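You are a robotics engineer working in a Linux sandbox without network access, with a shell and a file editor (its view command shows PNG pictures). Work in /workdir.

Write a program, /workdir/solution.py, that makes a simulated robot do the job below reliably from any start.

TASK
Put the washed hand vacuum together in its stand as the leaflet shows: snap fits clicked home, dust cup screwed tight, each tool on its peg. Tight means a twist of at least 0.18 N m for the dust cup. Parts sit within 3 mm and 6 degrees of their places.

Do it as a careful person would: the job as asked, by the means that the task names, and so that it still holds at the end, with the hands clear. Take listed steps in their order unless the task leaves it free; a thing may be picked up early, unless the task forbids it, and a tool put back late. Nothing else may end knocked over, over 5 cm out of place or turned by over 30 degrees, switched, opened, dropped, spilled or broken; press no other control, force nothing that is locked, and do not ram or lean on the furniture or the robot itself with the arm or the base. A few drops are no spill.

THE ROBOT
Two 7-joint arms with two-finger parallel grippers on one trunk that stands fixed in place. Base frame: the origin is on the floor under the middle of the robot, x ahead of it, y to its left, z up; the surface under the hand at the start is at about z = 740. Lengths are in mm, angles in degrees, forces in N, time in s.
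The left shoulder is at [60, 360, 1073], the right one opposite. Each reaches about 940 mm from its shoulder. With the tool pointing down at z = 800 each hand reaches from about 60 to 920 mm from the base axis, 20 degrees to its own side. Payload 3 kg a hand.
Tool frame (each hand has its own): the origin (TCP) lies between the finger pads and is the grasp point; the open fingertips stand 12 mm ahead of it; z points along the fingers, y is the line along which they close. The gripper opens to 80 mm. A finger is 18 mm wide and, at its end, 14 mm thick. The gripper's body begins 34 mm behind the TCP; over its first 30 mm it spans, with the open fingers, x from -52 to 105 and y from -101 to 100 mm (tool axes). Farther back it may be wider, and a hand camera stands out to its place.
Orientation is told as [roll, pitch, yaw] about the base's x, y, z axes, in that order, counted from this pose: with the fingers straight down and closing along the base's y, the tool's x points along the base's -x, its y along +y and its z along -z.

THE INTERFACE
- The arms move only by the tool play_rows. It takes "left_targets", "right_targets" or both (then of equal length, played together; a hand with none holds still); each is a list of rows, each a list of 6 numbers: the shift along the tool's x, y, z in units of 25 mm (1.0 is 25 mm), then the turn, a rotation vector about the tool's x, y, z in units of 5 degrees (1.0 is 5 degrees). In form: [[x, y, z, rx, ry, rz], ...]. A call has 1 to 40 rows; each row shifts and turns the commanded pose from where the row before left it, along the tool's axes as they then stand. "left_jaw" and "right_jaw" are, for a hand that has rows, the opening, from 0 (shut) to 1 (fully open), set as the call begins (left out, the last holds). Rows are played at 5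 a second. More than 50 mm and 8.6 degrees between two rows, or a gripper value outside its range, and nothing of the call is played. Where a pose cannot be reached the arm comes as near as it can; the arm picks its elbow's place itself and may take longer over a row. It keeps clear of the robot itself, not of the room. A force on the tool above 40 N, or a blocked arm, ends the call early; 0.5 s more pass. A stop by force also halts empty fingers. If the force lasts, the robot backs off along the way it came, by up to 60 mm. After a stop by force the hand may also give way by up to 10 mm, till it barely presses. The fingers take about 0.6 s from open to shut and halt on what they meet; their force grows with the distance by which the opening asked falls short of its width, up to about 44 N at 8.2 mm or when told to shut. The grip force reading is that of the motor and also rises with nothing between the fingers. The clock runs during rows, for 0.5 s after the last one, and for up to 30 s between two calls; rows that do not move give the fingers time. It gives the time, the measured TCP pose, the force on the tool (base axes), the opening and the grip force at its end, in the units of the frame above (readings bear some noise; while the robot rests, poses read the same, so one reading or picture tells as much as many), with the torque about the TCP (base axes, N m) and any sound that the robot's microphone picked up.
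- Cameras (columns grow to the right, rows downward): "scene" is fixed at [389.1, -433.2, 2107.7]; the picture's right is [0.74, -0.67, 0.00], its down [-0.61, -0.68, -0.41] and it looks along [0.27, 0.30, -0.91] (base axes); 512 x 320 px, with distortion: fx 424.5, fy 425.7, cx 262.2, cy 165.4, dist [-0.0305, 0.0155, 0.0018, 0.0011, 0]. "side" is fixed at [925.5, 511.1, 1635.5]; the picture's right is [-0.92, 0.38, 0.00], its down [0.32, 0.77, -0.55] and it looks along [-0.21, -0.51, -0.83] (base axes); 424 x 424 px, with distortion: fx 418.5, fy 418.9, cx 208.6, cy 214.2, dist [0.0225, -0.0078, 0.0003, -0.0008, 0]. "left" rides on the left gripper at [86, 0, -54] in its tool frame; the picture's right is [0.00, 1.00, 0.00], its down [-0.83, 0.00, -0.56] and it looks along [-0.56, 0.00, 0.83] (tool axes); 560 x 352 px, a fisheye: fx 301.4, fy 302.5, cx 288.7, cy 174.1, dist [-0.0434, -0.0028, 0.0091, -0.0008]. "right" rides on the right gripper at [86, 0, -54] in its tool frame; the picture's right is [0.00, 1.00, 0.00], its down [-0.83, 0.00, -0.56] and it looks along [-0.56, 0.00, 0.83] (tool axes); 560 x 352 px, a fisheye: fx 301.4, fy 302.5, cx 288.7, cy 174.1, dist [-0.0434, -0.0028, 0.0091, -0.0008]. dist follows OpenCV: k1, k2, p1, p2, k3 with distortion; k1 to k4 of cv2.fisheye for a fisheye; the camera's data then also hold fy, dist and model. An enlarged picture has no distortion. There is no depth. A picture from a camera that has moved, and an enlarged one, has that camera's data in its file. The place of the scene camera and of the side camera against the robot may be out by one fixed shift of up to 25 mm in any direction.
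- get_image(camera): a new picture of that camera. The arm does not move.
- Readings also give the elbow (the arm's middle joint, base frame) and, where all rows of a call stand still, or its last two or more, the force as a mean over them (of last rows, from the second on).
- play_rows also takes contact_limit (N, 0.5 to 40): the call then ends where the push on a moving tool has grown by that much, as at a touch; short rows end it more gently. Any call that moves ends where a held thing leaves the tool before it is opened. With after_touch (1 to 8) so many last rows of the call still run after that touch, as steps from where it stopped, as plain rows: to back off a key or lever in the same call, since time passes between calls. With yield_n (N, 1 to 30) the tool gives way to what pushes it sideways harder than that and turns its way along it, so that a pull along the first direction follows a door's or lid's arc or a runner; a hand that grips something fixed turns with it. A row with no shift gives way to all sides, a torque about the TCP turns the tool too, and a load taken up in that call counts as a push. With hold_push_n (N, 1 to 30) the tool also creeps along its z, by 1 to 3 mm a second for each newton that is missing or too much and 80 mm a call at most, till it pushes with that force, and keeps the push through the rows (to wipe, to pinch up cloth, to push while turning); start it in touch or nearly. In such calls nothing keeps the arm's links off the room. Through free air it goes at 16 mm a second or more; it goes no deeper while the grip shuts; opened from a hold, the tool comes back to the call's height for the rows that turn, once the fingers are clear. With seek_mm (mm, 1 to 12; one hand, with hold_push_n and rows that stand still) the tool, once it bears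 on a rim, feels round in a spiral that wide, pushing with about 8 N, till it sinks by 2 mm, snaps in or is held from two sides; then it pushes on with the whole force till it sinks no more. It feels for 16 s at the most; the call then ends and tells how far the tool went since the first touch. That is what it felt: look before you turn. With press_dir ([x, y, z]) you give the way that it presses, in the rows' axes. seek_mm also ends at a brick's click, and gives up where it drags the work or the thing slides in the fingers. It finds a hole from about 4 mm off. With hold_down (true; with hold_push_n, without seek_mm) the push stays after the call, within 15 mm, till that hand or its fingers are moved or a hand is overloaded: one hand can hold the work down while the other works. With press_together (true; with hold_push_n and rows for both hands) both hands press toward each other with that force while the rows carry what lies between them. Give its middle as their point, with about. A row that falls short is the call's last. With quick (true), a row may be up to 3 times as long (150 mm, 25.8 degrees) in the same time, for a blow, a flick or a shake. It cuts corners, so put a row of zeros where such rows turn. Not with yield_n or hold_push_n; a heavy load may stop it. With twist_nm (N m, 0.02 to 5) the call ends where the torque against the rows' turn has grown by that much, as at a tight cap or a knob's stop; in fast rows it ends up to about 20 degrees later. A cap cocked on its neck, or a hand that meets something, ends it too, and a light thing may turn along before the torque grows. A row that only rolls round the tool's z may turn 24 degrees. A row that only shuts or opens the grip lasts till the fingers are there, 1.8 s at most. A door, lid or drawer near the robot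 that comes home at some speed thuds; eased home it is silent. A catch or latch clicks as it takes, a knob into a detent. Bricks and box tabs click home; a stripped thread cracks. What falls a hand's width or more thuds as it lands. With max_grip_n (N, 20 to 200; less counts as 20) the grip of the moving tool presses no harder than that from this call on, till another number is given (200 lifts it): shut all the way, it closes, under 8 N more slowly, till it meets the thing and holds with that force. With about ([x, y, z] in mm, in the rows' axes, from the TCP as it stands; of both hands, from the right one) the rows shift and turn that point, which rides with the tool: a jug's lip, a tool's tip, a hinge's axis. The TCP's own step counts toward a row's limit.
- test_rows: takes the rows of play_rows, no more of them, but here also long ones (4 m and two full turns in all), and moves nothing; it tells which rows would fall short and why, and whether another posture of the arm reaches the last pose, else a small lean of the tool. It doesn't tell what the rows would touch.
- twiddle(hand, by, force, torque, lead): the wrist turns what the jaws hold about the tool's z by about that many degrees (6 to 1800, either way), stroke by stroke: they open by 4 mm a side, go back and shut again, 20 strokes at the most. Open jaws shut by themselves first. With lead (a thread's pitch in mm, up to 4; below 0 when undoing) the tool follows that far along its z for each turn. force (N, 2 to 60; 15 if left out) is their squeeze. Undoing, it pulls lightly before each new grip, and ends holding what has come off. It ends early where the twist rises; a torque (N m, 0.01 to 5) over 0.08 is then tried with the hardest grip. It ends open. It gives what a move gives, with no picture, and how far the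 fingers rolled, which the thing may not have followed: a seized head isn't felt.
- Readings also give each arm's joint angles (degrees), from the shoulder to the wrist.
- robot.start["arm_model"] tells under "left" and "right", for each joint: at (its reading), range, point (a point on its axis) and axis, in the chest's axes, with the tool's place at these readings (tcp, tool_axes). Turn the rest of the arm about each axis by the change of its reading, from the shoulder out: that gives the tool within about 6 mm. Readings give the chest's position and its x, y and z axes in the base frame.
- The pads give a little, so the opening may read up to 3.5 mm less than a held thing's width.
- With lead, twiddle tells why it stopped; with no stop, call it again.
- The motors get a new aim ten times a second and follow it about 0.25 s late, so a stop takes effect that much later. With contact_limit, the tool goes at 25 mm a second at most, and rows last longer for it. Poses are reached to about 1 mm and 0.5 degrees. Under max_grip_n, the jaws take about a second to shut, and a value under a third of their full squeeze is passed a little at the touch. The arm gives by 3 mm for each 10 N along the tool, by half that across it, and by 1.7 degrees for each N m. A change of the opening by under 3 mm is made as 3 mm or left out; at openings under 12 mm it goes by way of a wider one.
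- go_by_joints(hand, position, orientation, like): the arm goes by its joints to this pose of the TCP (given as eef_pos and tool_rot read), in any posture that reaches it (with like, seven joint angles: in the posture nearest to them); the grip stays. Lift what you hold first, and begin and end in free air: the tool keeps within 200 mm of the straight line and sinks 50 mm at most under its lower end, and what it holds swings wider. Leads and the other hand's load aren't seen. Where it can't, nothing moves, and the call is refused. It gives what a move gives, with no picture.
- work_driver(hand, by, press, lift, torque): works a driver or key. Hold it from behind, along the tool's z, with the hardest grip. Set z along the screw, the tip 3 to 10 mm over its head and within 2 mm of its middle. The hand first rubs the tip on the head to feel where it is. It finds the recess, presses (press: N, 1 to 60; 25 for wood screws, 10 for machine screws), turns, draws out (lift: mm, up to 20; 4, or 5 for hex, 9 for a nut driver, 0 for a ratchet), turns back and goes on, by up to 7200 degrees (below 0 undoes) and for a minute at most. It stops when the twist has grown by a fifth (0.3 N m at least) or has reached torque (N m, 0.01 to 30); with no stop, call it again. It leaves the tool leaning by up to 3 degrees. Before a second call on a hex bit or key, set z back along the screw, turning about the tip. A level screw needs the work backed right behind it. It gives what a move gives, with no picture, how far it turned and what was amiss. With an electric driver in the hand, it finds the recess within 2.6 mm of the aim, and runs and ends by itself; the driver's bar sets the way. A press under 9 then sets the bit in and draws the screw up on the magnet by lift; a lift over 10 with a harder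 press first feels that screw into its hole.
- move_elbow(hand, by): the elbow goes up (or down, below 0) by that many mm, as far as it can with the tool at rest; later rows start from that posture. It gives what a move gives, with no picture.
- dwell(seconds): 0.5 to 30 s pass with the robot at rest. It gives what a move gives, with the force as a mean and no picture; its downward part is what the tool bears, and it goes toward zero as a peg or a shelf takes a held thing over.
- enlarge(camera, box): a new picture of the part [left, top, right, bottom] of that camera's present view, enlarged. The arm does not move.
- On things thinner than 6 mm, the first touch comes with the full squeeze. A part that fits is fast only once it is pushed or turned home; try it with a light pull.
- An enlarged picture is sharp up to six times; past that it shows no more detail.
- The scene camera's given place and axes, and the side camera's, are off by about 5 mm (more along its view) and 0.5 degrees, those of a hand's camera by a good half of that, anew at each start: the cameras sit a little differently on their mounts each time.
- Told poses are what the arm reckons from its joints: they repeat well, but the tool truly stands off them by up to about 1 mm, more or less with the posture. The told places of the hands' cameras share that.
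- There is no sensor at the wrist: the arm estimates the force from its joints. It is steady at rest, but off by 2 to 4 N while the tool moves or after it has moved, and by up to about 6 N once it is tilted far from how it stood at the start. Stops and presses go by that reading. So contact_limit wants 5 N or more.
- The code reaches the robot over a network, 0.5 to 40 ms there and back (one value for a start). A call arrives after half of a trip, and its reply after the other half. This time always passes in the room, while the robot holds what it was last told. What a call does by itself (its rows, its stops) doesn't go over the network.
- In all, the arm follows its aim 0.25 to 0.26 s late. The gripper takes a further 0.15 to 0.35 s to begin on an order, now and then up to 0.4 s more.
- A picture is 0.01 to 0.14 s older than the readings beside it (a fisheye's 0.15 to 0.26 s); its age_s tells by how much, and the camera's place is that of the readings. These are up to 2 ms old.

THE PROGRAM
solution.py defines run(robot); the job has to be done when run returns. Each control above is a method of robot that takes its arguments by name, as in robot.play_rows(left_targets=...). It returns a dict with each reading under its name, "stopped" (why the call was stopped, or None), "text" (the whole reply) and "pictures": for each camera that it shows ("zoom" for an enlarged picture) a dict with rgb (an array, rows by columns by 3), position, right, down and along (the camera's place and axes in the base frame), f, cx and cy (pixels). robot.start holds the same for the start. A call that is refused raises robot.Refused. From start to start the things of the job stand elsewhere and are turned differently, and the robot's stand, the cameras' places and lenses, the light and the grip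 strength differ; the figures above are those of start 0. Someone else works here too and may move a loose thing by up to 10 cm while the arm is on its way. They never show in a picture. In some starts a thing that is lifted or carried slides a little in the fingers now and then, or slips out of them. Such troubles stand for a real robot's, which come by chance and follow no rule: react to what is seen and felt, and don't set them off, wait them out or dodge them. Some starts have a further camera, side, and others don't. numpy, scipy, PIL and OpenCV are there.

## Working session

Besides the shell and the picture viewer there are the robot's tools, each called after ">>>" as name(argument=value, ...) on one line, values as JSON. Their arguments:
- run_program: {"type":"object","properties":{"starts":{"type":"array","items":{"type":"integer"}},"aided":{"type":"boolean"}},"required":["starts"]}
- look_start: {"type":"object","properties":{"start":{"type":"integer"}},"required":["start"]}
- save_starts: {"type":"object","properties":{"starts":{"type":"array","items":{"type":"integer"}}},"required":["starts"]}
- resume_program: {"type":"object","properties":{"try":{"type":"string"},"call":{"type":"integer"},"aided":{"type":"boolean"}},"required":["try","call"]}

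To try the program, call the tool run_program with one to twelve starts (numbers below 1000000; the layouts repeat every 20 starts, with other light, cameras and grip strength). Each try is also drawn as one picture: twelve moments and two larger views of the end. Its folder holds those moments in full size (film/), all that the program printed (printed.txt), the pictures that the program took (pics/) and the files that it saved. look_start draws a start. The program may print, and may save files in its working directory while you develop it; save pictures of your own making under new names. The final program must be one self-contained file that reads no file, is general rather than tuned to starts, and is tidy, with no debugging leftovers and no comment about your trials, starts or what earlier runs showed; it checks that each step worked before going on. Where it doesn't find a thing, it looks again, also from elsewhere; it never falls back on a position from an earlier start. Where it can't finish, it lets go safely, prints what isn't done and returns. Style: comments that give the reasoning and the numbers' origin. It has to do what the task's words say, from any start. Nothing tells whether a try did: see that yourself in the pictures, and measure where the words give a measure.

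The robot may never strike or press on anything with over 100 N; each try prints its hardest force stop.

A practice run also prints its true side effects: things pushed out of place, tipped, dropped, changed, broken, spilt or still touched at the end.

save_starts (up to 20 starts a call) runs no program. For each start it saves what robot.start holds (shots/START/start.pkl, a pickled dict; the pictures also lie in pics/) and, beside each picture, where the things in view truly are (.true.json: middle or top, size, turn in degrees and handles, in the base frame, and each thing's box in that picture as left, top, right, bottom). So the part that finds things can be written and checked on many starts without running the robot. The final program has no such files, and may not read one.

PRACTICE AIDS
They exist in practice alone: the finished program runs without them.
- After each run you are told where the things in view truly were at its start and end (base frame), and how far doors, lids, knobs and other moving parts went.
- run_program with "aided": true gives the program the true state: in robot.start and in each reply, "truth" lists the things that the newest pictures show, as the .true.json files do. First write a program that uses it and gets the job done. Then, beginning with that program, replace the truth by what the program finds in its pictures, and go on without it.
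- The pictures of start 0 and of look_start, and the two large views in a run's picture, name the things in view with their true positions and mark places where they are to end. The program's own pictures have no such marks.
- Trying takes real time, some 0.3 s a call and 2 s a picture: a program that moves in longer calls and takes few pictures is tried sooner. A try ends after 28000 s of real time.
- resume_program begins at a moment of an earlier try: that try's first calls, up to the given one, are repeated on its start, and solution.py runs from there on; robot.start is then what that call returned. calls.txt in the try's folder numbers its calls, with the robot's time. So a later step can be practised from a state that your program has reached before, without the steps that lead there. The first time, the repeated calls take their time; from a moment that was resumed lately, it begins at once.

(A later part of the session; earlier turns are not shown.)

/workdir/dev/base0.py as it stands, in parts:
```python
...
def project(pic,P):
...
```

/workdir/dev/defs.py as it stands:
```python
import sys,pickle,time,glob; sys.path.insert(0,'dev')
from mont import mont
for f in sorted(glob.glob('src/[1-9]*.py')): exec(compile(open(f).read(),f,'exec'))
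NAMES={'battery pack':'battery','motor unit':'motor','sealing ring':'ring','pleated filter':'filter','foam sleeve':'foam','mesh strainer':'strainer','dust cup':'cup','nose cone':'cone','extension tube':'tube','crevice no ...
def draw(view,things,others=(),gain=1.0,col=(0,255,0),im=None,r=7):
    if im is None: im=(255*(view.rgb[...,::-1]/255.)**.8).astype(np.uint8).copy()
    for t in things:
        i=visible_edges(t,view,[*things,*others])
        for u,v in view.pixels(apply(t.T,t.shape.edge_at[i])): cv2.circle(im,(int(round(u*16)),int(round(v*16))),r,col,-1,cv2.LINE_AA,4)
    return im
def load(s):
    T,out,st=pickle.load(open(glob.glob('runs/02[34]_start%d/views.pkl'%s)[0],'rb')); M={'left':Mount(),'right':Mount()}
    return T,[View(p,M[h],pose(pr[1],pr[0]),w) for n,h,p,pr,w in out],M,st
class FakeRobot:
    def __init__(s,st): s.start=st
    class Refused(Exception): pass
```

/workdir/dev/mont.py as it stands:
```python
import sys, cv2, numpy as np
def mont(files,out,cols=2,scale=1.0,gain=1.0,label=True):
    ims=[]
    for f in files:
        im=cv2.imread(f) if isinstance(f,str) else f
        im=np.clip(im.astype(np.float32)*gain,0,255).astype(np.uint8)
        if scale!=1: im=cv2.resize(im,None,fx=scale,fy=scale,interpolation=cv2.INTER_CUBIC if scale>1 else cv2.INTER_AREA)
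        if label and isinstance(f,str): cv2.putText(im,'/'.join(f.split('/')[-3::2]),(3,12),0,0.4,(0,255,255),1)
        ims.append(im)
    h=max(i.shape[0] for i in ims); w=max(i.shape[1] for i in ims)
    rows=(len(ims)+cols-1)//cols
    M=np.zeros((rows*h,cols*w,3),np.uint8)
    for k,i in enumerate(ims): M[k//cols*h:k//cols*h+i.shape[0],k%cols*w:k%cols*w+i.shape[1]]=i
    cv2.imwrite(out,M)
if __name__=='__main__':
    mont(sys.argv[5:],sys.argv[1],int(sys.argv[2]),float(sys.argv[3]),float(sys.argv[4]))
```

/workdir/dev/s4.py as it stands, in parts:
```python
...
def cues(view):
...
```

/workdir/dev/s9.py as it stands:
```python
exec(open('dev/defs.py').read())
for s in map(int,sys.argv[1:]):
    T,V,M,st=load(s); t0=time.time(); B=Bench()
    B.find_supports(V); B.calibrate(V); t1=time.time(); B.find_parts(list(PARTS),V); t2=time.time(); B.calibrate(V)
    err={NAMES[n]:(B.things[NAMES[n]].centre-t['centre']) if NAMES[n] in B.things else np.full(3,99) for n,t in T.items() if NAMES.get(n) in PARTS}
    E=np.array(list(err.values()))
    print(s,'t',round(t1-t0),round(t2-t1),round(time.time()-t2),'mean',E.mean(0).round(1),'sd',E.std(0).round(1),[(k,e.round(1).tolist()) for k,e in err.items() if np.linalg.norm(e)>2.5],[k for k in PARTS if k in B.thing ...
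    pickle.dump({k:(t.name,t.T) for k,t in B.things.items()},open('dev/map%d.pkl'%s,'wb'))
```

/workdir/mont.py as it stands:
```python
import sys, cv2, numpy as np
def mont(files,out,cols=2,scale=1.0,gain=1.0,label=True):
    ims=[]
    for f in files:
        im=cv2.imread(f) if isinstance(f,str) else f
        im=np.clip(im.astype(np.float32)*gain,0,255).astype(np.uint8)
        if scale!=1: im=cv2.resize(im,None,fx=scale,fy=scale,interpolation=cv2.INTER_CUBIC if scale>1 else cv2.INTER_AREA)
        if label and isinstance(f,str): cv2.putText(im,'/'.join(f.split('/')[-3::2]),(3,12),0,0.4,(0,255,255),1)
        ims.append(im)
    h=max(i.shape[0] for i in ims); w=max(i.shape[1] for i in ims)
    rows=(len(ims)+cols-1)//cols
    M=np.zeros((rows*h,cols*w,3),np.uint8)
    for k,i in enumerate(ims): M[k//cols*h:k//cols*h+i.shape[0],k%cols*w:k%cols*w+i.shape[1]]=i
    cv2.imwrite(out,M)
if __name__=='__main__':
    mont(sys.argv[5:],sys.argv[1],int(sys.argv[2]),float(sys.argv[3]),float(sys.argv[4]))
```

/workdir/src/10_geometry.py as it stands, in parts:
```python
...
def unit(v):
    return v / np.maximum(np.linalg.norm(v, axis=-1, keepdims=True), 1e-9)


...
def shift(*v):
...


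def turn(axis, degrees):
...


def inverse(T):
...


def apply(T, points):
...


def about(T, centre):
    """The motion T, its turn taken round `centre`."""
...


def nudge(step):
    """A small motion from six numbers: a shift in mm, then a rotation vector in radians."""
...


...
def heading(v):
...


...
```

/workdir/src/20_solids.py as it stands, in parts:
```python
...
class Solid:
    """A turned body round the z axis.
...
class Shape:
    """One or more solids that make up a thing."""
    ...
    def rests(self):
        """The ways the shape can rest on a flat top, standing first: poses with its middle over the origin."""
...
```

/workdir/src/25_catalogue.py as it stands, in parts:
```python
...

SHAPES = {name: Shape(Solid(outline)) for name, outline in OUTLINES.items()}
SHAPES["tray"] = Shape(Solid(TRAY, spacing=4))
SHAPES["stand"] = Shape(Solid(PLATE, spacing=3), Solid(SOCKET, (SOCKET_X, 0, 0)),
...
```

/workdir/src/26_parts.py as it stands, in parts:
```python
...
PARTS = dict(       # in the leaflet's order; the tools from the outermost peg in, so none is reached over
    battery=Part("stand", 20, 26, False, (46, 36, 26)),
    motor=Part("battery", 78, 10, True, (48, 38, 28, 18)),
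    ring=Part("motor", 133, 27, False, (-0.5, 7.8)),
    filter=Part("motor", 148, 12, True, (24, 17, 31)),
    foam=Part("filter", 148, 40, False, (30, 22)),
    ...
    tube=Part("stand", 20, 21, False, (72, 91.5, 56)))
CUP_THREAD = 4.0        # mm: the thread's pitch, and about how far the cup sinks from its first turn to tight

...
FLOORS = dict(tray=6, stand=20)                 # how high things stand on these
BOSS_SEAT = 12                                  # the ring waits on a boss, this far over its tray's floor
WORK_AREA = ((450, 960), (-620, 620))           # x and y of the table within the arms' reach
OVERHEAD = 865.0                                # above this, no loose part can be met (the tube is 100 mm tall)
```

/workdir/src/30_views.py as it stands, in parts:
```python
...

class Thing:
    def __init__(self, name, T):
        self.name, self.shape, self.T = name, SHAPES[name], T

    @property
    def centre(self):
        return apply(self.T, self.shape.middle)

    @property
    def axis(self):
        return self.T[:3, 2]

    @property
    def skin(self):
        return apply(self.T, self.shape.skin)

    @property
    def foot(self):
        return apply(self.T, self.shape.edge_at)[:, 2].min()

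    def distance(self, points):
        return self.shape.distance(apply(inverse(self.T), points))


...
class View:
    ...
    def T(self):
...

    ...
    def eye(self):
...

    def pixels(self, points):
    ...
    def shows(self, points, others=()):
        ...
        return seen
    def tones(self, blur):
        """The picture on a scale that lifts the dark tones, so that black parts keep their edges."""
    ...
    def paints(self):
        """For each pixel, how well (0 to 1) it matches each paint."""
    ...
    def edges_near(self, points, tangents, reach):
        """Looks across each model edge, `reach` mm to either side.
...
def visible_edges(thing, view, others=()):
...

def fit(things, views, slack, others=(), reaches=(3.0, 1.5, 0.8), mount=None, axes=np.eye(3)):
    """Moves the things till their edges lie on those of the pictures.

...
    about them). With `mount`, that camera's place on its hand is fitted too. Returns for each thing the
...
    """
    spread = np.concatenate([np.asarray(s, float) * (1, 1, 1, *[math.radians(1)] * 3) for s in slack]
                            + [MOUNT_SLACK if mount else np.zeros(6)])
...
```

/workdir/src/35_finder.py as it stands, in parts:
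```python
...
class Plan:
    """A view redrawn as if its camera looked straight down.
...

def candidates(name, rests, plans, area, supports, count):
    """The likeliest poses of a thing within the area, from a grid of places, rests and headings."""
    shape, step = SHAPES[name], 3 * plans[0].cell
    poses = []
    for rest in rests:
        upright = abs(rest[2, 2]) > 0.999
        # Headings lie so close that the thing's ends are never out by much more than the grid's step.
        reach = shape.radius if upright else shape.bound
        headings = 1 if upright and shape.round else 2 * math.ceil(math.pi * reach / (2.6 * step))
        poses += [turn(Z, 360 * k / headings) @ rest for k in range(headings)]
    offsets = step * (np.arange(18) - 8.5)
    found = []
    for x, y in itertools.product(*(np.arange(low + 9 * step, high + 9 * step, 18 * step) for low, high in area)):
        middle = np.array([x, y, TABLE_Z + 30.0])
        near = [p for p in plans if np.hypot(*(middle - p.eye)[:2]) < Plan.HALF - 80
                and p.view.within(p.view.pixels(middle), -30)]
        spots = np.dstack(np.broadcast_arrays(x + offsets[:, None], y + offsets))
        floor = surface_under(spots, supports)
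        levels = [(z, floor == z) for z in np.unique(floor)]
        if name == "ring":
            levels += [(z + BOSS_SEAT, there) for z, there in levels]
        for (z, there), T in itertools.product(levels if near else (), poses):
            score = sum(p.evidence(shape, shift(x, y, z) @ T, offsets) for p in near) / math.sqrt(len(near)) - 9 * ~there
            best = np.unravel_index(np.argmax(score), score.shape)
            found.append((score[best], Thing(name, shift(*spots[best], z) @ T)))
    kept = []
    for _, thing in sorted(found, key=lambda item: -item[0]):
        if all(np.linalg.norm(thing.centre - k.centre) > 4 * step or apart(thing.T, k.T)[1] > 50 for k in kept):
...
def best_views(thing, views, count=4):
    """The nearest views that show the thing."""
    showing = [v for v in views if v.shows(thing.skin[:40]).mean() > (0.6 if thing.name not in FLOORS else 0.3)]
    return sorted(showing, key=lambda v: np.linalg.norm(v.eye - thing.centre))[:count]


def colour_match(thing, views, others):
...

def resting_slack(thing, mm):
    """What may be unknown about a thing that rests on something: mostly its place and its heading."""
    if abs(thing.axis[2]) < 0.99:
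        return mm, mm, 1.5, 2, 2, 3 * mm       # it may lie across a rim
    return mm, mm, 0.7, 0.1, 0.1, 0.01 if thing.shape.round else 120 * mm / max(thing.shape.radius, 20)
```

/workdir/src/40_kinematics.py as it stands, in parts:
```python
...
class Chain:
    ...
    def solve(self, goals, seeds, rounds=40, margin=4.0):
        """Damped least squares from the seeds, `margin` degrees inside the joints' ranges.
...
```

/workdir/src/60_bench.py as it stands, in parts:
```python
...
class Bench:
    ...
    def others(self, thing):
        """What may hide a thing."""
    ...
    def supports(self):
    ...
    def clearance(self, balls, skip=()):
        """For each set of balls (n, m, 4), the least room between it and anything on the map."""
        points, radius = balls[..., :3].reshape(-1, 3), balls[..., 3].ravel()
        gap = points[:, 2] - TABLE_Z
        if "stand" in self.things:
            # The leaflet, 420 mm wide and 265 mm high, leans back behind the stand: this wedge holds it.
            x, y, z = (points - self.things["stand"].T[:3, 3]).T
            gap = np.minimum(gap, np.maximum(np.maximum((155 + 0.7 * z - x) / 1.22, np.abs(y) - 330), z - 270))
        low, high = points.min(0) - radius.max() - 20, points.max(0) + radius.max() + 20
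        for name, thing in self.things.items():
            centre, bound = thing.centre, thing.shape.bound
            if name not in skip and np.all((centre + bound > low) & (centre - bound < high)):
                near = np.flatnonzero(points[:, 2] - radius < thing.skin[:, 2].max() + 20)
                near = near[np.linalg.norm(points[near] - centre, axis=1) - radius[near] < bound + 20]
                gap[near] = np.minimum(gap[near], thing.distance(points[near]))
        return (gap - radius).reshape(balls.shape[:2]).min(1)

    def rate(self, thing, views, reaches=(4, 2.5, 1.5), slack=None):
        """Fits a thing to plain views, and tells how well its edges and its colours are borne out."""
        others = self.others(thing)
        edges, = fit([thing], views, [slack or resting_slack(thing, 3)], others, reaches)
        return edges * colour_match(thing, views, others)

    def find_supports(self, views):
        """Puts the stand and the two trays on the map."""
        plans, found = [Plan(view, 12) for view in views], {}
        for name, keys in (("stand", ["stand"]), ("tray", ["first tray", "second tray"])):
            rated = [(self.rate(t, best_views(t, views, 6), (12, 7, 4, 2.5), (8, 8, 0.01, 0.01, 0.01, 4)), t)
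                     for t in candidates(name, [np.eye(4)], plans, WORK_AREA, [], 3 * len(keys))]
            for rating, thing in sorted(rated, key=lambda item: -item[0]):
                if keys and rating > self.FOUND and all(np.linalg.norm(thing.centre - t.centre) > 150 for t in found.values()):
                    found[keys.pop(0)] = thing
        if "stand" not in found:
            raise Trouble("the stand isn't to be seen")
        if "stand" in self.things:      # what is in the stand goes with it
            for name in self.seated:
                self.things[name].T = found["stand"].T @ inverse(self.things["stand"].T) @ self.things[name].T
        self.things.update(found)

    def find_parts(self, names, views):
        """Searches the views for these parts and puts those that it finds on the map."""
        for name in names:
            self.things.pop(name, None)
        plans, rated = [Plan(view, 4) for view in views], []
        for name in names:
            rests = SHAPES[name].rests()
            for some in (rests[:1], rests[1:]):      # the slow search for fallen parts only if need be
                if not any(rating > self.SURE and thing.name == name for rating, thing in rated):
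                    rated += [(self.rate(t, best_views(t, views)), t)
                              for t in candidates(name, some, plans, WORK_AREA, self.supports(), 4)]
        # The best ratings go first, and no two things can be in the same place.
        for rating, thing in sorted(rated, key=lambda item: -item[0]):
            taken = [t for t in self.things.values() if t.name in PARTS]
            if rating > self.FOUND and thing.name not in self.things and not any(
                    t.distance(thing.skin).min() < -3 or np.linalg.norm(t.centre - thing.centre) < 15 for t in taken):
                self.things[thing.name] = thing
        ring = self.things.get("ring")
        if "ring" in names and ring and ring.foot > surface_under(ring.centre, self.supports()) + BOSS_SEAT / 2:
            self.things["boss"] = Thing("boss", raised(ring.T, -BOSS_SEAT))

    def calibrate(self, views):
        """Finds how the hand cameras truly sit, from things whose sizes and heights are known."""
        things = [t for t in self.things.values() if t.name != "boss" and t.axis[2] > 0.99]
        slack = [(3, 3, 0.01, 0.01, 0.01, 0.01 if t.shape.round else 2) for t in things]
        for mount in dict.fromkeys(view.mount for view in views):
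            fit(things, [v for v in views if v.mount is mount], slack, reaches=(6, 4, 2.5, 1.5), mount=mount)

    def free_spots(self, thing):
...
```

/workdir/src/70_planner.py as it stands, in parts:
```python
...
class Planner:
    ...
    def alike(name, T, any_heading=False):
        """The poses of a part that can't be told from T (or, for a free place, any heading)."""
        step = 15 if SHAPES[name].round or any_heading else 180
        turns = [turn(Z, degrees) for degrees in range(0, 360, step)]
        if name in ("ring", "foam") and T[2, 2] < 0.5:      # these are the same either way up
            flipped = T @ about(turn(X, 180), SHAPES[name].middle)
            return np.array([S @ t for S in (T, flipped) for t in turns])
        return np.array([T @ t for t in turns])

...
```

```bash
cd /workdir; python - <<'E'
p='/workdir/src/30_views.py'; s=open(p).read()
i=s.index('def fit(')
s=s[:i]+'''def fit(things, views, slack, others=(), reaches=(3.0, 1.5, 0.8), mounts=(), axes=np.eye(3)):
    """Moves the things till their edges lie on those of the pictures.

    slack gives for each thing how far its pose may be out (mm along the three axes, then degrees
    about them). The places of the cameras in `mounts` are fitted too. Returns for each thing the
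    share of its visible edge points that found an edge within half of the last reach.
    """
    spread = np.concatenate([np.asarray(s, float) * (1, 1, 1, *[math.radians(1)] * 3) for s in slack]
                            + [MOUNT_SLACK] * len(mounts))
    moved = np.zeros(len(spread))
    found = [0.0] * len(things)
    for reach in reaches:
        blocks = []
        for (k, thing), view in itertools.product(enumerate(things), views):
            # Beyond 400 mm a pixel of a plain view covers well over a millimetre, and the view is slanted.
            if np.linalg.norm(thing.centre - view.eye) > 400 + thing.shape.bound:
                continue
            index = visible_edges(thing, view, [*things, *others])
            if len(index) < 10:
                continue
            points = apply(thing.T, thing.shape.edge_at[index])
            direction, offset, strength = view.edges_near(points, thing.shape.tangent[index] @ thing.T[:3, :3].T, reach)
            slope = np.zeros((len(index), len(spread) // 6, 6))
            slope[:, k] = np.c_[direction @ axes, np.cross(points - thing.centre, direction) @ axes]
            if view.mount in mounts:
                own = view.T[:3, :3]
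                slope[:, len(things) + mounts.index(view.mount)] = -np.c_[
                    direction @ own, np.cross(points - view.eye, direction) @ own]
            blocks.append((slope.reshape(len(index), -1) * spread, offset, strength, np.full(len(index), k)))
        if not blocks:
            break
        slope, offset, strength, owner = (np.concatenate(column) for column in zip(*blocks))
        step = np.zeros(len(spread))        # in units of the slack, so that the prior is the identity
        for width in reach * np.array([0.6, 0.5, 0.4, 0.33, 0.27, 0.27]):
            miss = offset - (slope @ step)[:, None]
            vote = strength * np.exp(-0.5 * (miss / width) ** 2)
            share = vote / (vote.sum(1, keepdims=True) + 0.1)
            # Neighbouring points err together, so each counts as a measurement good to 1 mm only.
            weight = share.sum(1)
            step = np.linalg.solve(slope.T @ (slope * weight[:, None]) + np.eye(len(step)),
                                   slope.T @ np.sum(share * offset, 1) - moved)
        moved += step
        miss = offset - (slope @ step)[:, None]
        hit = np.max(strength * np.exp(-0.5 * (2 * miss / reach) ** 2), 1)
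        changes = (step * spread).reshape(-1, 6)
        for k, thing in enumerate(things):
            thing.T = about(nudge((changes[k].reshape(2, 3) @ axes.T).ravel()), thing.centre) @ thing.T
            found[k] = hit[owner == k].mean() if np.any(owner == k) else 0.0
        for mount, change in zip(mounts, changes[len(things):]):
            mount.T = mount.T @ nudge(change)
    return found


'''
open(p,'w').write(s)
p='/workdir/src/60_bench.py'; s=open(p).read()
s=s.replace('''        for mount in dict.fromkeys(view.mount for view in views):
            fit(things, [v for v in views if v.mount is mount], slack, reaches=(6, 4, 2.5, 1.5), mount=mount)
''','''        fit(things, views, slack, reaches=reaches, mounts=list(dict.fromkeys(view.mount for view in views)))
''').replace('def calibrate(self, views):','def calibrate(self, views, reaches):')
s=s.replace('''            rests = SHAPES[name].rests()
''','''            rests = SHAPES[name].rests()[:2 if name in EITHER_WAY_UP else None]
''')
open(p,'w').write(s)
p='/workdir/src/35_finder.py'; s=open(p).read()
s=s.replace('return mm, mm, 0.7, 0.1, 0.1,','return mm, mm, 0.2, 0.1, 0.1,')
open(p,'w').write(s)
p='/workdir/src/26_parts.py'; s=open(p).read()
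s=s.replace('CUP_THREAD =','EITHER_WAY_UP = ("ring", "foam")\nCUP_THREAD =')
open(p,'w').write(s)
p='/workdir/src/70_planner.py'; s=open(p).read()
s=s.replace('''name in ("ring", "foam") and T[2, 2] < 0.5:      # these are the same either way up''','name in EITHER_WAY_UP and T[2, 2] < 0.5:')
open(p,'w').write(s)
E
sed -i 's/B.calibrate(V); t1/B.calibrate(V,(6,4,2.5,1.5)); t1/; s/B.calibrate(V)$/B.calibrate(V,(2.5,1.5,1))/; s/norm(e)>2.5/norm(e)>1.8/' dev/s9.py
export OMP_NUM_THREADS=1 OPENBLAS_NUM_THREADS=1; python dev/s9.py $(seq 100 109) > dev/a.txt & python dev/s9.py $(seq 110 119) > dev/b.txt; wait; cat dev/a.txt dev/b.txt | cut -c1-200
```

```text
100 t 8 32 3 mean [-0.4  0.5 -0.1] sd [0.5 0.4 0.6] [] ['motor', 'filter', 'cup'] True
101 t 8 17 2 mean [-0.6 -0.3  0.4] sd [0.5 0.4 0.3] [] ['filter', 'cup'] True
102 t 6 26 2 mean [ 27.8 -74.6  -0.1] sd [ 91.1 248.5   1.7] [('strainer', [329.9, -898.9, -5.5])] ['motor', 'filter', 'cup'] True
103 t 6 26 2 mean [0.1 0.4 0.1] sd [0.7 0.6 1. ] [('filter', [1.7, 0.6, -3.1])] ['motor', 'filter'] True
104 t 6 20 3 mean [-0.2  0.5  0.2] sd [0.8 0.4 0.5] [('filter', [-1.2, 1.3, 1.2])] ['filter', 'cup'] True
105 t 7 16 3 mean [-0.2  1.   0.3] sd [1.  0.2 0.6] [('crevice', [-1.6, 1.0, 0.9]), ('mattress', [-1.2, 1.2, 0.9]), ('filter', [1.9, 0.8, -1.3])] ['filter'] True
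106 t 8 32 3 mean [-0.6  0.1  0.4] sd [0.5 0.5 0.4] [] ['motor', 'filter', 'cup'] True
107 t 7 37 5 mean [0.2 0.1 0.6] sd [0.7 0.4 0.4] [] ['motor', 'filter', 'cup'] True
108 t 10 22 4 mean [ 0.2 -0.3  0.3] sd [0.3 0.4 0.4] [] ['filter', 'cup'] True
109 t 6 11 3 mean [ 0.3 -0.2  0.2] sd [0.8 0.3 0.3] [('filter', [1.8, -0.1, 0.3])] ['filter'] True
110 t 8 28 2 mean [0.3 0.7 0.2] sd [0.6 0.6 0.5] [('filter', [1.6, 1.4, -1.0])] ['motor', 'filter', 'cup'] True
111 t 9 21 3 mean [-0.5  0.6  0.5] sd [0.4 0.4 0.2] [] ['filter', 'cup'] True
112 t 6 19 3 mean [0.4 0.2 0.2] sd [0.2 0.3 0.3] [] ['motor', 'filter'] True
113 t 6 18 3 mean [ 18.6 -15.   -0.4] sd [62.1 48.3  2.6] [('filter', [224.7, -175.1, -9.0]), ('cup', [0.1, -2.0, 0.5])] ['motor', 'filter', 'cup'] True
114 t 8 27 3 mean [0.4 0.7 0.3] sd [0.3 0.4 0.3] [] ['filter'] True
115 t 6 24 3 mean [-0.2  0.3  0.5] sd [0.3 0.4 0.5] [] ['motor', 'filter'] True
116 t 8 41 2 mean [0.2 0.5 0.4] sd [0.3 0.3 0.4] [] ['motor', 'filter', 'cup'] True
117 t 6 25 3 mean [ 0.1 -0.   0.7] sd [0.3 0.8 0.6] [('brush', [0.3, -2.0, 0.1]), ('filter', [-0.3, 1.7, 2.4])] ['motor', 'filter'] True
118 t 7 28 3 mean [ 15.6 -16.1  -0.5] sd [51.3 53.7  2.5] [('filter', [185.8, -194.3, -8.6])] ['motor', 'filter', 'cup'] True
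119 t 6 21 2 mean [0.1 0.6 0.6] sd [0.4 0.3 0.4] [] ['motor', 'filter', 'cup'] True
```

```bash
cd /workdir; cat > dev/s10.py <<'E'
exec(open('dev/defs.py').read())
ims=[]
for s,name in((102,'strainer'),(113,'filter'),(118,'filter'),(103,'filter')):
    T,V,M,st=load(s); B=Bench(); B.find_supports(V); B.calibrate(V,(6,4,2.5,1.5))
    plans=[Plan(v,4) for v in V]; r=SHAPES[name].rests()
    for some in(r[:1],r[1:]):
        for c in candidates(name,some,plans,WORK_AREA,B.supports(),4):
            vs=best_views(c,V); x=B.rate(c,vs)
            print(s,name,c.centre.round(),c.axis.round(2),round(x,2),[round(np.linalg.norm(v.eye-c.centre)) for v in vs])
E
python dev/s10.py
```

```text
102 strainer [566. 349. 769.] [-0. -0.  1.] 0.38 [299, 368, 370, 381]
102 strainer [843. 207. 762.] [ 0. -0.  1.] 0.21 [325, 334, 415, 426]
102 strainer [ 895. -550.  762.] [-0.  0.  1.] 0.39 [364, 647, 705, 792]
102 strainer [855. 167. 763.] [0. 0. 1.] 0.21 [336, 339, 395, 426]
102 strainer [566. 349. 768.] [ 0. -0. -1.] 0.24 [299, 369, 370, 382]
102 strainer [ 892. -554.  759.] [-0.17  0.98  0.  ] 0.0 [650, 710, 796]
102 strainer [845. 208. 759.] [-0.95 -0.31 -0.11] 0.18 [329, 337, 419, 430]
102 strainer [ 888. -554.  759.] [ 0.17 -0.98  0.  ] 0.0 [648, 709]
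113 filter [796. 253. 765.] [0. 0. 1.] 0.0 [306, 323, 413, 421]
113 filter [970.  -6. 760.] [0. 0. 1.] 0.19 [394, 398, 471, 478]
113 filter [971.  47. 760.] [ 0. -0.  1.] 0.22 [393, 404, 450, 502]
113 filter [903.  33. 760.] [-0.  0.  1.] 0.21 [355, 363, 424, 462]
113 filter [778. 186. 758.] [0.88 0.48 0.02] 0.3 [314, 320, 387, 393]
113 filter [778. 187. 758.] [-0.87 -0.49 -0.03] 0.31 [313, 319, 387, 393]
113 filter [908. 155. 752.] [0.05 1.   0.  ] 0.2 [371, 379, 418, 473]
113 filter [1003.   11.  749.] [-0.05  1.    0.04] 0.39 [425, 426, 494, 505]
118 filter [ 720. -250.  766.] [ 0. -0.  1.] 0.18 [298, 311, 373, 387]
118 filter [628. 280. 765.] [0. 0. 1.] 0.0 [328, 337, 355, 401]
118 filter [972.  17. 760.] [-0.  0.  1.] 0.21 [398, 406, 466, 487]
118 filter [973.  38. 760.] [ 0. -0.  1.] 0.2 [396, 411, 454, 500]
118 filter [818. 200. 758.] [0.32 0.95 0.03] 0.28 [328, 333, 413, 416]
118 filter [817. 200. 758.] [-0.33 -0.94 -0.02] 0.31 [328, 333, 413, 415]
118 filter [897. -51. 754.] [-0.48 -0.87  0.15] 0.2 [362, 374, 417, 466]
118 filter [1003.    6.  749.] [ 0.05  1.   -0.06] 0.45 [427, 432, 495, 504]
103 filter [655. 353. 766.] [0. 0. 1.] 0.0 [345, 359, 363, 410]
103 filter [ 980. -155.  760.] [-0. -0.  1.] 0.22 [416, 416, 455, 528]
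103 filter [ 869. -400.  766.] [ 0. -0.  1.] 0.17 [371, 420, 484, 529]
103 filter [967.  46. 760.] [-0.  0.  1.] 0.15 [395, 410, 456, 503]
103 filter [803. 223. 755.] [0.88 0.47 0.07] 0.31 [329, 337, 422, 431]
103 filter [802. 222. 759.] [-0.87 -0.49 -0.05] 0.29 [325, 333, 419, 428]
103 filter [1004.   46.  753.] [-0. -1.  0.] 0.0 [424, 439, 481, 526]
103 filter [966. -22. 757.] [ 0.02 -1.   -0.02] 0.28 [400, 404, 465, 494]
```

```bash
cd /workdir; cat > dev/s11.py <<'E'
import glob,json,pickle
for s in range(20):
    d={}
    for f in glob.glob('shots/%d/pics/*.true.json'%s):
        j=json.load(open(f)); j=j if isinstance(j,list) else j.get('things',j)
        for t in j: d[t['name']]=t
    T=pickle.load(open(glob.glob('runs/02[34]_start%d/views.pkl'%(100+s))[0],'rb'))[0]; d.update(T)
    l=d.get('vacuum leaflet'); st=d['vacuum stand']['centre']
    print(s,st[:2],l and ([l['centre'][0]-st[0],l['centre'][1]-st[1]],l['yaw'],l['size']))
E
python dev/s11.py
```

```text
0 [778.0, -30.0] ([271.0, -79.0], -82.0, [420.0, 193.0, 265.0])
1 [678.0, -130.0] ([263.0, -22.0], -94.0, [420.0, 193.0, 265.0])
2 [678.0, 70.0] ([266.0, 36.0], -77.0, [420.0, 193.0, 265.0])
3 [778.0, -30.0] ([267.0, -7.0], -88.0, [420.0, 193.0, 265.0])
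4 [778.0, -30.0] ([268.0, -85.0], -75.0, [420.0, 193.0, 265.0])
5 [728.0, -80.0] ([259.0, -4.0], -85.0, [420.0, 193.0, 265.0])
6 [678.0, -80.0] ([276.0, 13.0], -94.0, [420.0, 193.0, 265.0])
7 [678.0, 20.0] ([266.0, 3.0], -85.0, [420.0, 193.0, 265.0])
8 [728.0, -130.0] ([258.0, 32.0], -94.0, [420.0, 193.0, 265.0])
9 [678.0, -130.0] ([261.0, 13.0], -90.0, [420.0, 193.0, 265.0])
10 [778.0, 20.0] ([271.0, 1.0], -91.0, [420.0, 193.0, 265.0])
11 [678.0, -130.0] ([274.0, -85.0], -91.0, [420.0, 193.0, 265.0])
12 [678.0, 20.0] ([268.0, 0.0], -89.0, [420.0, 193.0, 265.0])
13 [728.0, -30.0] ([256.0, 3.0], -90.0, [420.0, 193.0, 265.0])
14 [778.0, 20.0] ([267.0, -65.0], -89.0, [420.0, 193.0, 265.0])
15 [728.0, 70.0] ([265.0, 5.0], -90.0, [420.0, 193.0, 265.0])
16 [678.0, 20.0] ([266.0, 32.0], -87.0, [420.0, 193.0, 265.0])
17 [678.0, -80.0] ([274.0, 3.0], -91.0, [420.0, 193.0, 265.0])
18 [728.0, -30.0] ([256.0, 0.0], -91.0, [420.0, 193.0, 265.0])
19 [728.0, 20.0] ([265.0, 14.0], -87.0, [420.0, 193.0, 265.0])
```

```bash
cd /workdir; cat > dev/s12.py <<'E'
exec(open('dev/defs.py').read())
import base0
G=pickle.load(open('dev/G.pkl','rb')); ims=[]
T,V,M,st=load(100)
for h in M: M[h].T=G[100][1][h]
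l=T['vacuum leaflet']; L=shift(l['centre'][0],l['centre'][1],740)@turn(Z,l['yaw'])
# rectify onto the hypothesised slope
a,b=np.meshgrid(np.arange(250,-250,-1.),np.arange(370,-30,-1.))
th=math.atan2(265,190)
P=apply(L,np.stack([-a,-96.5+b*math.cos(th),b*math.sin(th)],-1))
for v in [V[k] for k in(2,7,8,9)]:
    im=cv2.remap(np.ascontiguousarray(v.rgb[...,::-1]),v.pixels(P).astype(np.float32),None,cv2.INTER_LINEAR); cv2.rectangle(im,(40,370-326),(460,370),(0,255,0),1); ims.append(im)
pic=pickle.load(open('shots/0/start.pkl','rb'))['pictures']
for c in('scene','side'):
    im=cv2.remap(np.ascontiguousarray(np.asarray(pic[c]['rgb'])[...,::-1]),base0.project(pic[c],P).astype(np.float32),None,cv2.INTER_LINEAR); cv2.rectangle(im,(40,370-326),(460,370),(0,255,0),1); ims.append(im)
mont(ims,'v/a.png',3,1,1.3)
E
python dev/s12.py
```

```text
(no output)
```

View /workdir/v/a.png

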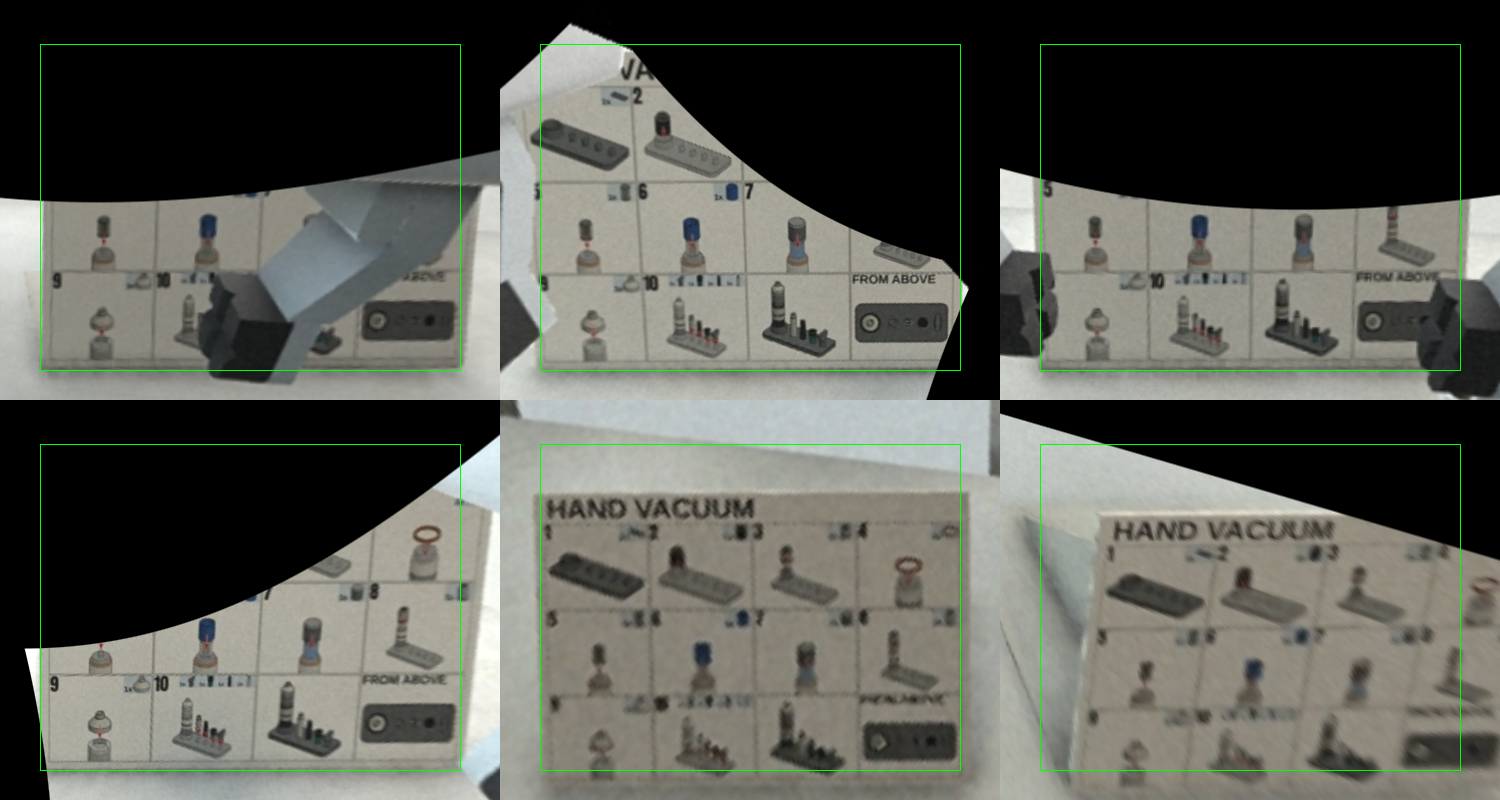

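```bash
cd /workdir; python - <<'E'
p='/workdir/src/25_catalogue.py'; s=open(p).read()
s=s.replace('''
SHAPES = {''','''

def panel(width, length, thickness, middle):
    half = (width / 2 - 1, length / 2 - 1)
    return Solid([(0, 0, "white"), (1, 0, "white", *half), (1, thickness, "white", *half), (0, thickness, "white")],
                 (0, middle, 0), spacing=5)


SHAPES = {''')
s+='''# The leaflet is an A3 board that leans back; the two inner panels stand for the lines of its printed grid.
SHAPES["leaflet"] = Shape(panel(420, 297, 2, 148.5), panel(404, 86, 2.6, 138), panel(202, 258, 2.6, 138))
LEAFLET_LEAN = turn(X, 62)

'''
open(p,'w').write(s)
p='/workdir/src/60_bench.py'; s=open(p).read()
i=s.index('        if "stand" in self.things:\n            # The leaflet'); j=s.index('        low, high = points.min(0)')
s=s[:i]+s[j:]
s=s.replace('''        """Puts the stand and the two trays on the map."""''','''        """Puts the stand, the two trays and the leaflet on the map."""''')
s=s.replace('''        for name, keys in (("stand", ["stand"]), ("tray", ["first tray", "second tray"])):
''','''        for name, keys in (("stand", ["stand"]), ("tray", ["first tray", "second tray"]), ("leaflet", ["leaflet"])):
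            rest = LEAFLET_LEAN if name == "leaflet" else np.eye(4)
''').replace('candidates(name, [np.eye(4)], plans','candidates(name, [rest], plans')
s=s.replace('''        return edges * colour_match(thing, views, others)''','''        return edges * colour_match(thing, views, others) * min(1, 0.4 + 0.2 * len(views))''')
s=s.replace('''                    rated += [(self.rate(t, best_views(t, views)), t)
                              for t in candidates(name, some, plans, WORK_AREA, self.supports(), 4)]''','''                    rated += [(self.rate(t, best_views(t, views)), t)
                              for t in candidates(name, some, plans, self.supports(), 4, self.things.get("leaflet"))]''')
s=s.replace('plans, WORK_AREA, [], 3 * len(keys))','plans, [], 3 * len(keys))')
s=s.replace('''        ring = self.things.get("ring")''','''        if "filter" in names and "filter" in self.things:
            turn_hole_to_foot(self.things["filter"], views, self.others(self.things["filter"]))
        ring = self.things.get("ring")''')
s=s.replace('''t.name != "boss" and t.axis[2] > 0.99''','''t.name != "boss" and t.axis[2] > 0.999''')
open(p,'w').write(s)
p='/workdir/src/35_finder.py'; s=open(p).read()
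s=s.replace('''def candidates(name, rests, plans, area, supports, count):
    """The likeliest poses of a thing within the area, from a grid of places, rests and headings."""''','''def candidates(name, rests, plans, supports, count, leaflet=None):
    """The likeliest poses of a thing, from a grid of places, rests and headings."""''')
s=s.replace('for low, high in area)):','for low, high in WORK_AREA)):')
s=s.replace('''        levels = [(z, floor == z) for z in np.unique(floor)]
''','''        possible = np.ones(floor.shape, bool)
        if leaflet:     # it shows pictures of the parts, so nothing under or behind it counts
            across, up, _ = np.moveaxis(apply(inverse(leaflet.T), np.dstack([spots, floor])), 2, 0)
            possible = (np.abs(across) > 215) | (up < -4)
        levels = [(z, possible & (floor == z)) for z in np.unique(floor[possible])]
''')
s=s.replace('''    showing = [v for v in views if v.shows(thing.skin[:40]).mean() > (0.6 if thing.name not in FLOORS else 0.3)]
''','''    showing = [v for v in views if v.shows(thing.skin[:40]).mean() > (0.6 if thing.name in PARTS else 0.2)
               and np.linalg.norm(v.eye - thing.centre) < SIGHT + thing.shape.bound]
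''')
s=s.replace('''def resting_slack''','''def turn_hole_to_foot(thing, views, others=()):
    """The filter's two ends differ only in the hole: a dark middle within a pale rim.

    Turns the pose end for end, and says so, if the views show the hole at what was taken for the top.
    """
    ring = np.array([(math.cos(a), math.sin(a), 0) for a in np.arange(12) * np.pi / 6])
    evidence = 0.0
    for view, (height, outward) in itertools.product(views, ((0, -1), (thing.shape.height, 1))):
        points = apply(thing.T, np.concatenate([3 * ring, 9.5 * ring]) + (0, 0, height))
        sight = view.eye - points.mean(0)
        facing = outward * unit(sight) @ thing.axis
        if facing > 0.25 and view.shows(points, others).all():
            u, v = np.round(view.pixels(points)).astype(int).T
            middle, rim = view.tones(1.0)[v, u].reshape(2, -1).mean(1)
            # The hole is about 40 steps of tone darker than its rim; the closed end is even.
            pixels_per_mm = view.picture["f"] / np.linalg.norm(sight)
            evidence += outward * np.clip(rim - middle - 15, -15, 15) * min(facing * pixels_per_mm, 2) ** 2
    if evidence > 0:
        thing.T = thing.T @ about(turn(X, 180), thing.shape.middle)
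    return evidence > 0


def resting_slack''')
open(p,'w').write(s)
p='/workdir/src/30_views.py'; s=open(p).read()
s=s.replace('''            # Beyond 400 mm a pixel of a plain view covers well over a millimetre, and the view is slanted.
            if np.linalg.norm(thing.centre - view.eye) > 400 + thing.shape.bound:''','''            if np.linalg.norm(thing.centre - view.eye) > SIGHT + thing.shape.bound:''')
s=s.replace('''class Thing:''','''SIGHT = 410.0       # farther off, a pixel of a plain view covers well over a millimetre, and the view is slanted


class Thing:''')
open(p,'w').write(s)
E
sed -i 's/WORK_AREA = ((450, 960)/WORK_AREA = ((450, 990)/' src/26_parts.py
cat > dev/s9.py <<'E'
exec(open('dev/defs.py').read())
import inspect
src=open('src/35_finder.py').read(); src=src[src.index('def turn_hole'):src.index('def resting_slack')].replace("            evidence +=","            LOG.append((outward,round(rim-middle),round(float(facing*pixels_per_mm),1)))\n            evidence +="); exec(src)
for s in map(int,sys.argv[1:]):
    LOG=[]
    T,V,M,st=load(s); t0=time.time(); B=Bench()
    B.find_supports(V); B.calibrate(V,(6,4,2.5,1.5)); t1=time.time(); B.find_parts(list(PARTS),V); t2=time.time(); B.calibrate(V,(2.5,1.5,1))
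    err={NAMES[n]:(B.things[NAMES[n]].centre-t['centre']) if NAMES[n] in B.things else np.full(3,99) for n,t in T.items() if NAMES.get(n) in PARTS}
    L=B.things.get('leaflet')
    print(s,'t',round(t1-t0),round(t2-t1),[(k,e.round(1).tolist()) for k,e in err.items() if np.linalg.norm(e)>2.5],L and ((apply(L.T,np.zeros(3))+96.5*unit(L.T[:3,1]*(1,1,0))-B.things['stand'].centre)[:2].round(),round(heading(L.T[:3,0]))),LOG,flush=True)
    pickle.dump({k:(t.name,t.T) for k,t in B.things.items()},open('dev/map%d.pkl'%s,'wb'))
E
export OMP_NUM_THREADS=1 OPENBLAS_NUM_THREADS=1; python dev/s9.py $(seq 100 109) > dev/a.txt & python dev/s9.py $(seq 110 119) > dev/b.txt; wait; cat dev/a.txt dev/b.txt | cut -c1-200
```

```text
100 t 11 39 [('crevice', [231.5, 56.0, -39.4]), ('mattress', [-178.3, 437.8, -0.1]), ('cup', [99, 99, 99]), ('cone', [289.8, 359.3, -8.0])] (array([-141., -455.]), -89) [(1, 5, 0.2), (1, 6, 0.4), (1, 
101 t 7 20 [] (array([262., -24.]), -98) [(1, 8, 0.5), (-1, 22, 0.2), (1, 13, 0.4), (1, 8, 0.5), (1, 4, 0.4)]
102 t 8 19 [] (array([262.,  92.]), -77) [(-1, 4, 0.3), (-1, 12, 0.3), (-1, 3, 0.2)]
103 t 8 21 [] None [(1, 11, 0.4), (1, 11, 0.3), (1, 12, 0.3), (1, 12, 0.2), (1, 7, 0.2), (1, -8, 0.4)]
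104 t 7 32 [('crevice', [-204.7, -108.0, -35.4]), ('brush', [99, 99, 99]), ('mattress', [-50.8, 313.6, -6.0]), ('cup', [-59.1, 260.2, 8.1]), ('cone', [106.1, 330.2, -8.8])] (array([-141., -454.]), -90
105 t 7 12 [] (array([266.,  -3.]), -85) [(-1, 9, 0.3), (1, 10, 0.3), (1, 4, 0.5), (1, 1, 0.3), (1, -3, 0.4), (1, 3, 0.4), (1, 4, 0.4)]
106 t 7 19 [] (array([280.,  13.]), -93) [(1, 2, 0.4)]
107 t 7 19 [] (array([268.,   3.]), -85) [(-1, 6, 0.3), (1, 8, 0.4), (1, 12, 0.4), (1, 5, 0.4), (1, -4, 0.5)]
108 t 7 18 [] (array([263.,  32.]), -94) [(-1, 6, 0.2), (1, 18, 0.3), (1, 10, 0.4), (1, 9, 0.3), (1, 0, 0.4), (1, -8, 0.5), (1, 1, 0.4)]
109 t 7 10 [] (array([259.,  14.]), -89) [(1, 7, 0.2), (1, 6, 0.5), (1, 10, 0.5)]
110 t 10 22 [] (array([162., -25.]), -91) [(1, 1, 0.3), (1, 0, 0.3), (1, -7, 0.5), (1, 8, 0.1)]
111 t 7 17 [] None [(1, 16, 0.3), (1, 6, 0.3), (1, 17, 0.3), (1, 7, 0.4), (1, 3, 0.5)]
112 t 7 18 [] (array([274.,  -2.]), -89) [(1, 6, 0.4), (1, 9, 0.4), (1, 18, 0.3), (1, 4, 0.5)]
113 t 7 16 [] (array([261.,   2.]), -90) [(1, 6, 0.4), (1, 5, 0.3), (1, 11, 0.2), (1, 12, 0.2), (1, 16, 0.3), (1, 5, 0.4)]
114 t 7 17 [] (array([274., -65.]), -90) []
115 t 8 17 [] None [(1, 6, 0.4), (1, 8, 0.2), (1, 6, 0.3), (1, 6, 0.5), (1, 7, 0.1), (1, 9, 0.3)]
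116 t 7 21 [] (array([255.,  14.]), -89) [(1, 10, 0.4), (1, 12, 0.3), (1, 6, 0.1), (1, 9, 0.3)]
117 t 7 19 [('filter', [-0.1, 1.5, 2.2])] (array([273.,   2.]), -90) [(1, 6, 0.4), (1, 6, 0.4), (1, 8, 0.2)]
118 t 8 20 [] (array([262.,  -1.]), -91) [(1, 13, 0.3), (1, 6, 0.5), (1, 6, 0.3), (1, 1, 0.4), (1, -6, 0.4), (1, -4, 0.4)]
119 t 7 18 [] (array([165.,   1.]), -90) [(1, 9, 0.2), (1, 3, 0.2), (1, 7, 0.5)]
```

```bash
cd /workdir; cat > dev/s13.py <<'E'
exec(open('dev/defs.py').read())
G=pickle.load(open('dev/G.pkl','rb')); ims=[]; C=[]
for s in(101,107,108,111,112,118):
    T,V,M,st=load(s)
    for h in M: M[h].T=G[s][1][h]
    mp=pickle.load(open('dev/map%d.pkl'%s,'rb')); f=Thing(*mp['filter'])
    for v in V[:6]:
        u,w=v.pixels(f.centre).astype(int); im=np.pad(v.rgb[...,::-1],((300,300),(300,300),(0,0)))[w+270:w+330,u+270:u+330]
        ims.append(cv2.resize(im,(200,200),interpolation=cv2.INTER_CUBIC) if im.shape[:2]==(60,60) else np.zeros((200,200,3),np.uint8))
    if s==111: continue
    L=Thing(*mp['leaflet'])
    for v in V:
        P=apply(L.T,np.random.rand(300,3)*(400,290,0)-(200,0,-3)); P=P[v.shows(P)]
        if len(P)<40: continue
        v.paints(); old=dict(PAINTS); 
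        red,green,blue=np.moveaxis(np.log(cv2.GaussianBlur(v.rgb.astype(np.float32),(0,0),1)+10),2,0); cues=np.dstack([(red+green+blue)/3,red-green,blue-green])
        spots=np.dstack(np.meshgrid(*(np.arange(*span,15.0) for span in WORK_AREA),TABLE_Z)).reshape(-1,3); a,b=v.pixels(spots[v.shows(spots)]).astype(int).T
        table=cues[b,a][cues[b,a,1]-cues[b,a,2]<0.35]; cues-=np.median(table[table[:,0]>=np.percentile(table[:,0],40)],0)
        a,b=v.pixels(P).astype(int).T; C.append(np.median(cues[b,a],0))
print(np.percentile(C,[5,50,95],axis=0).round(2))
mont(ims,'v/a.png',6,1,1.4)
E
python dev/s13.py
```

```text
[[-0.31  0.   -0.04]
 [-0.23  0.02 -0.03]
 [-0.14  0.04 -0.01]]
```

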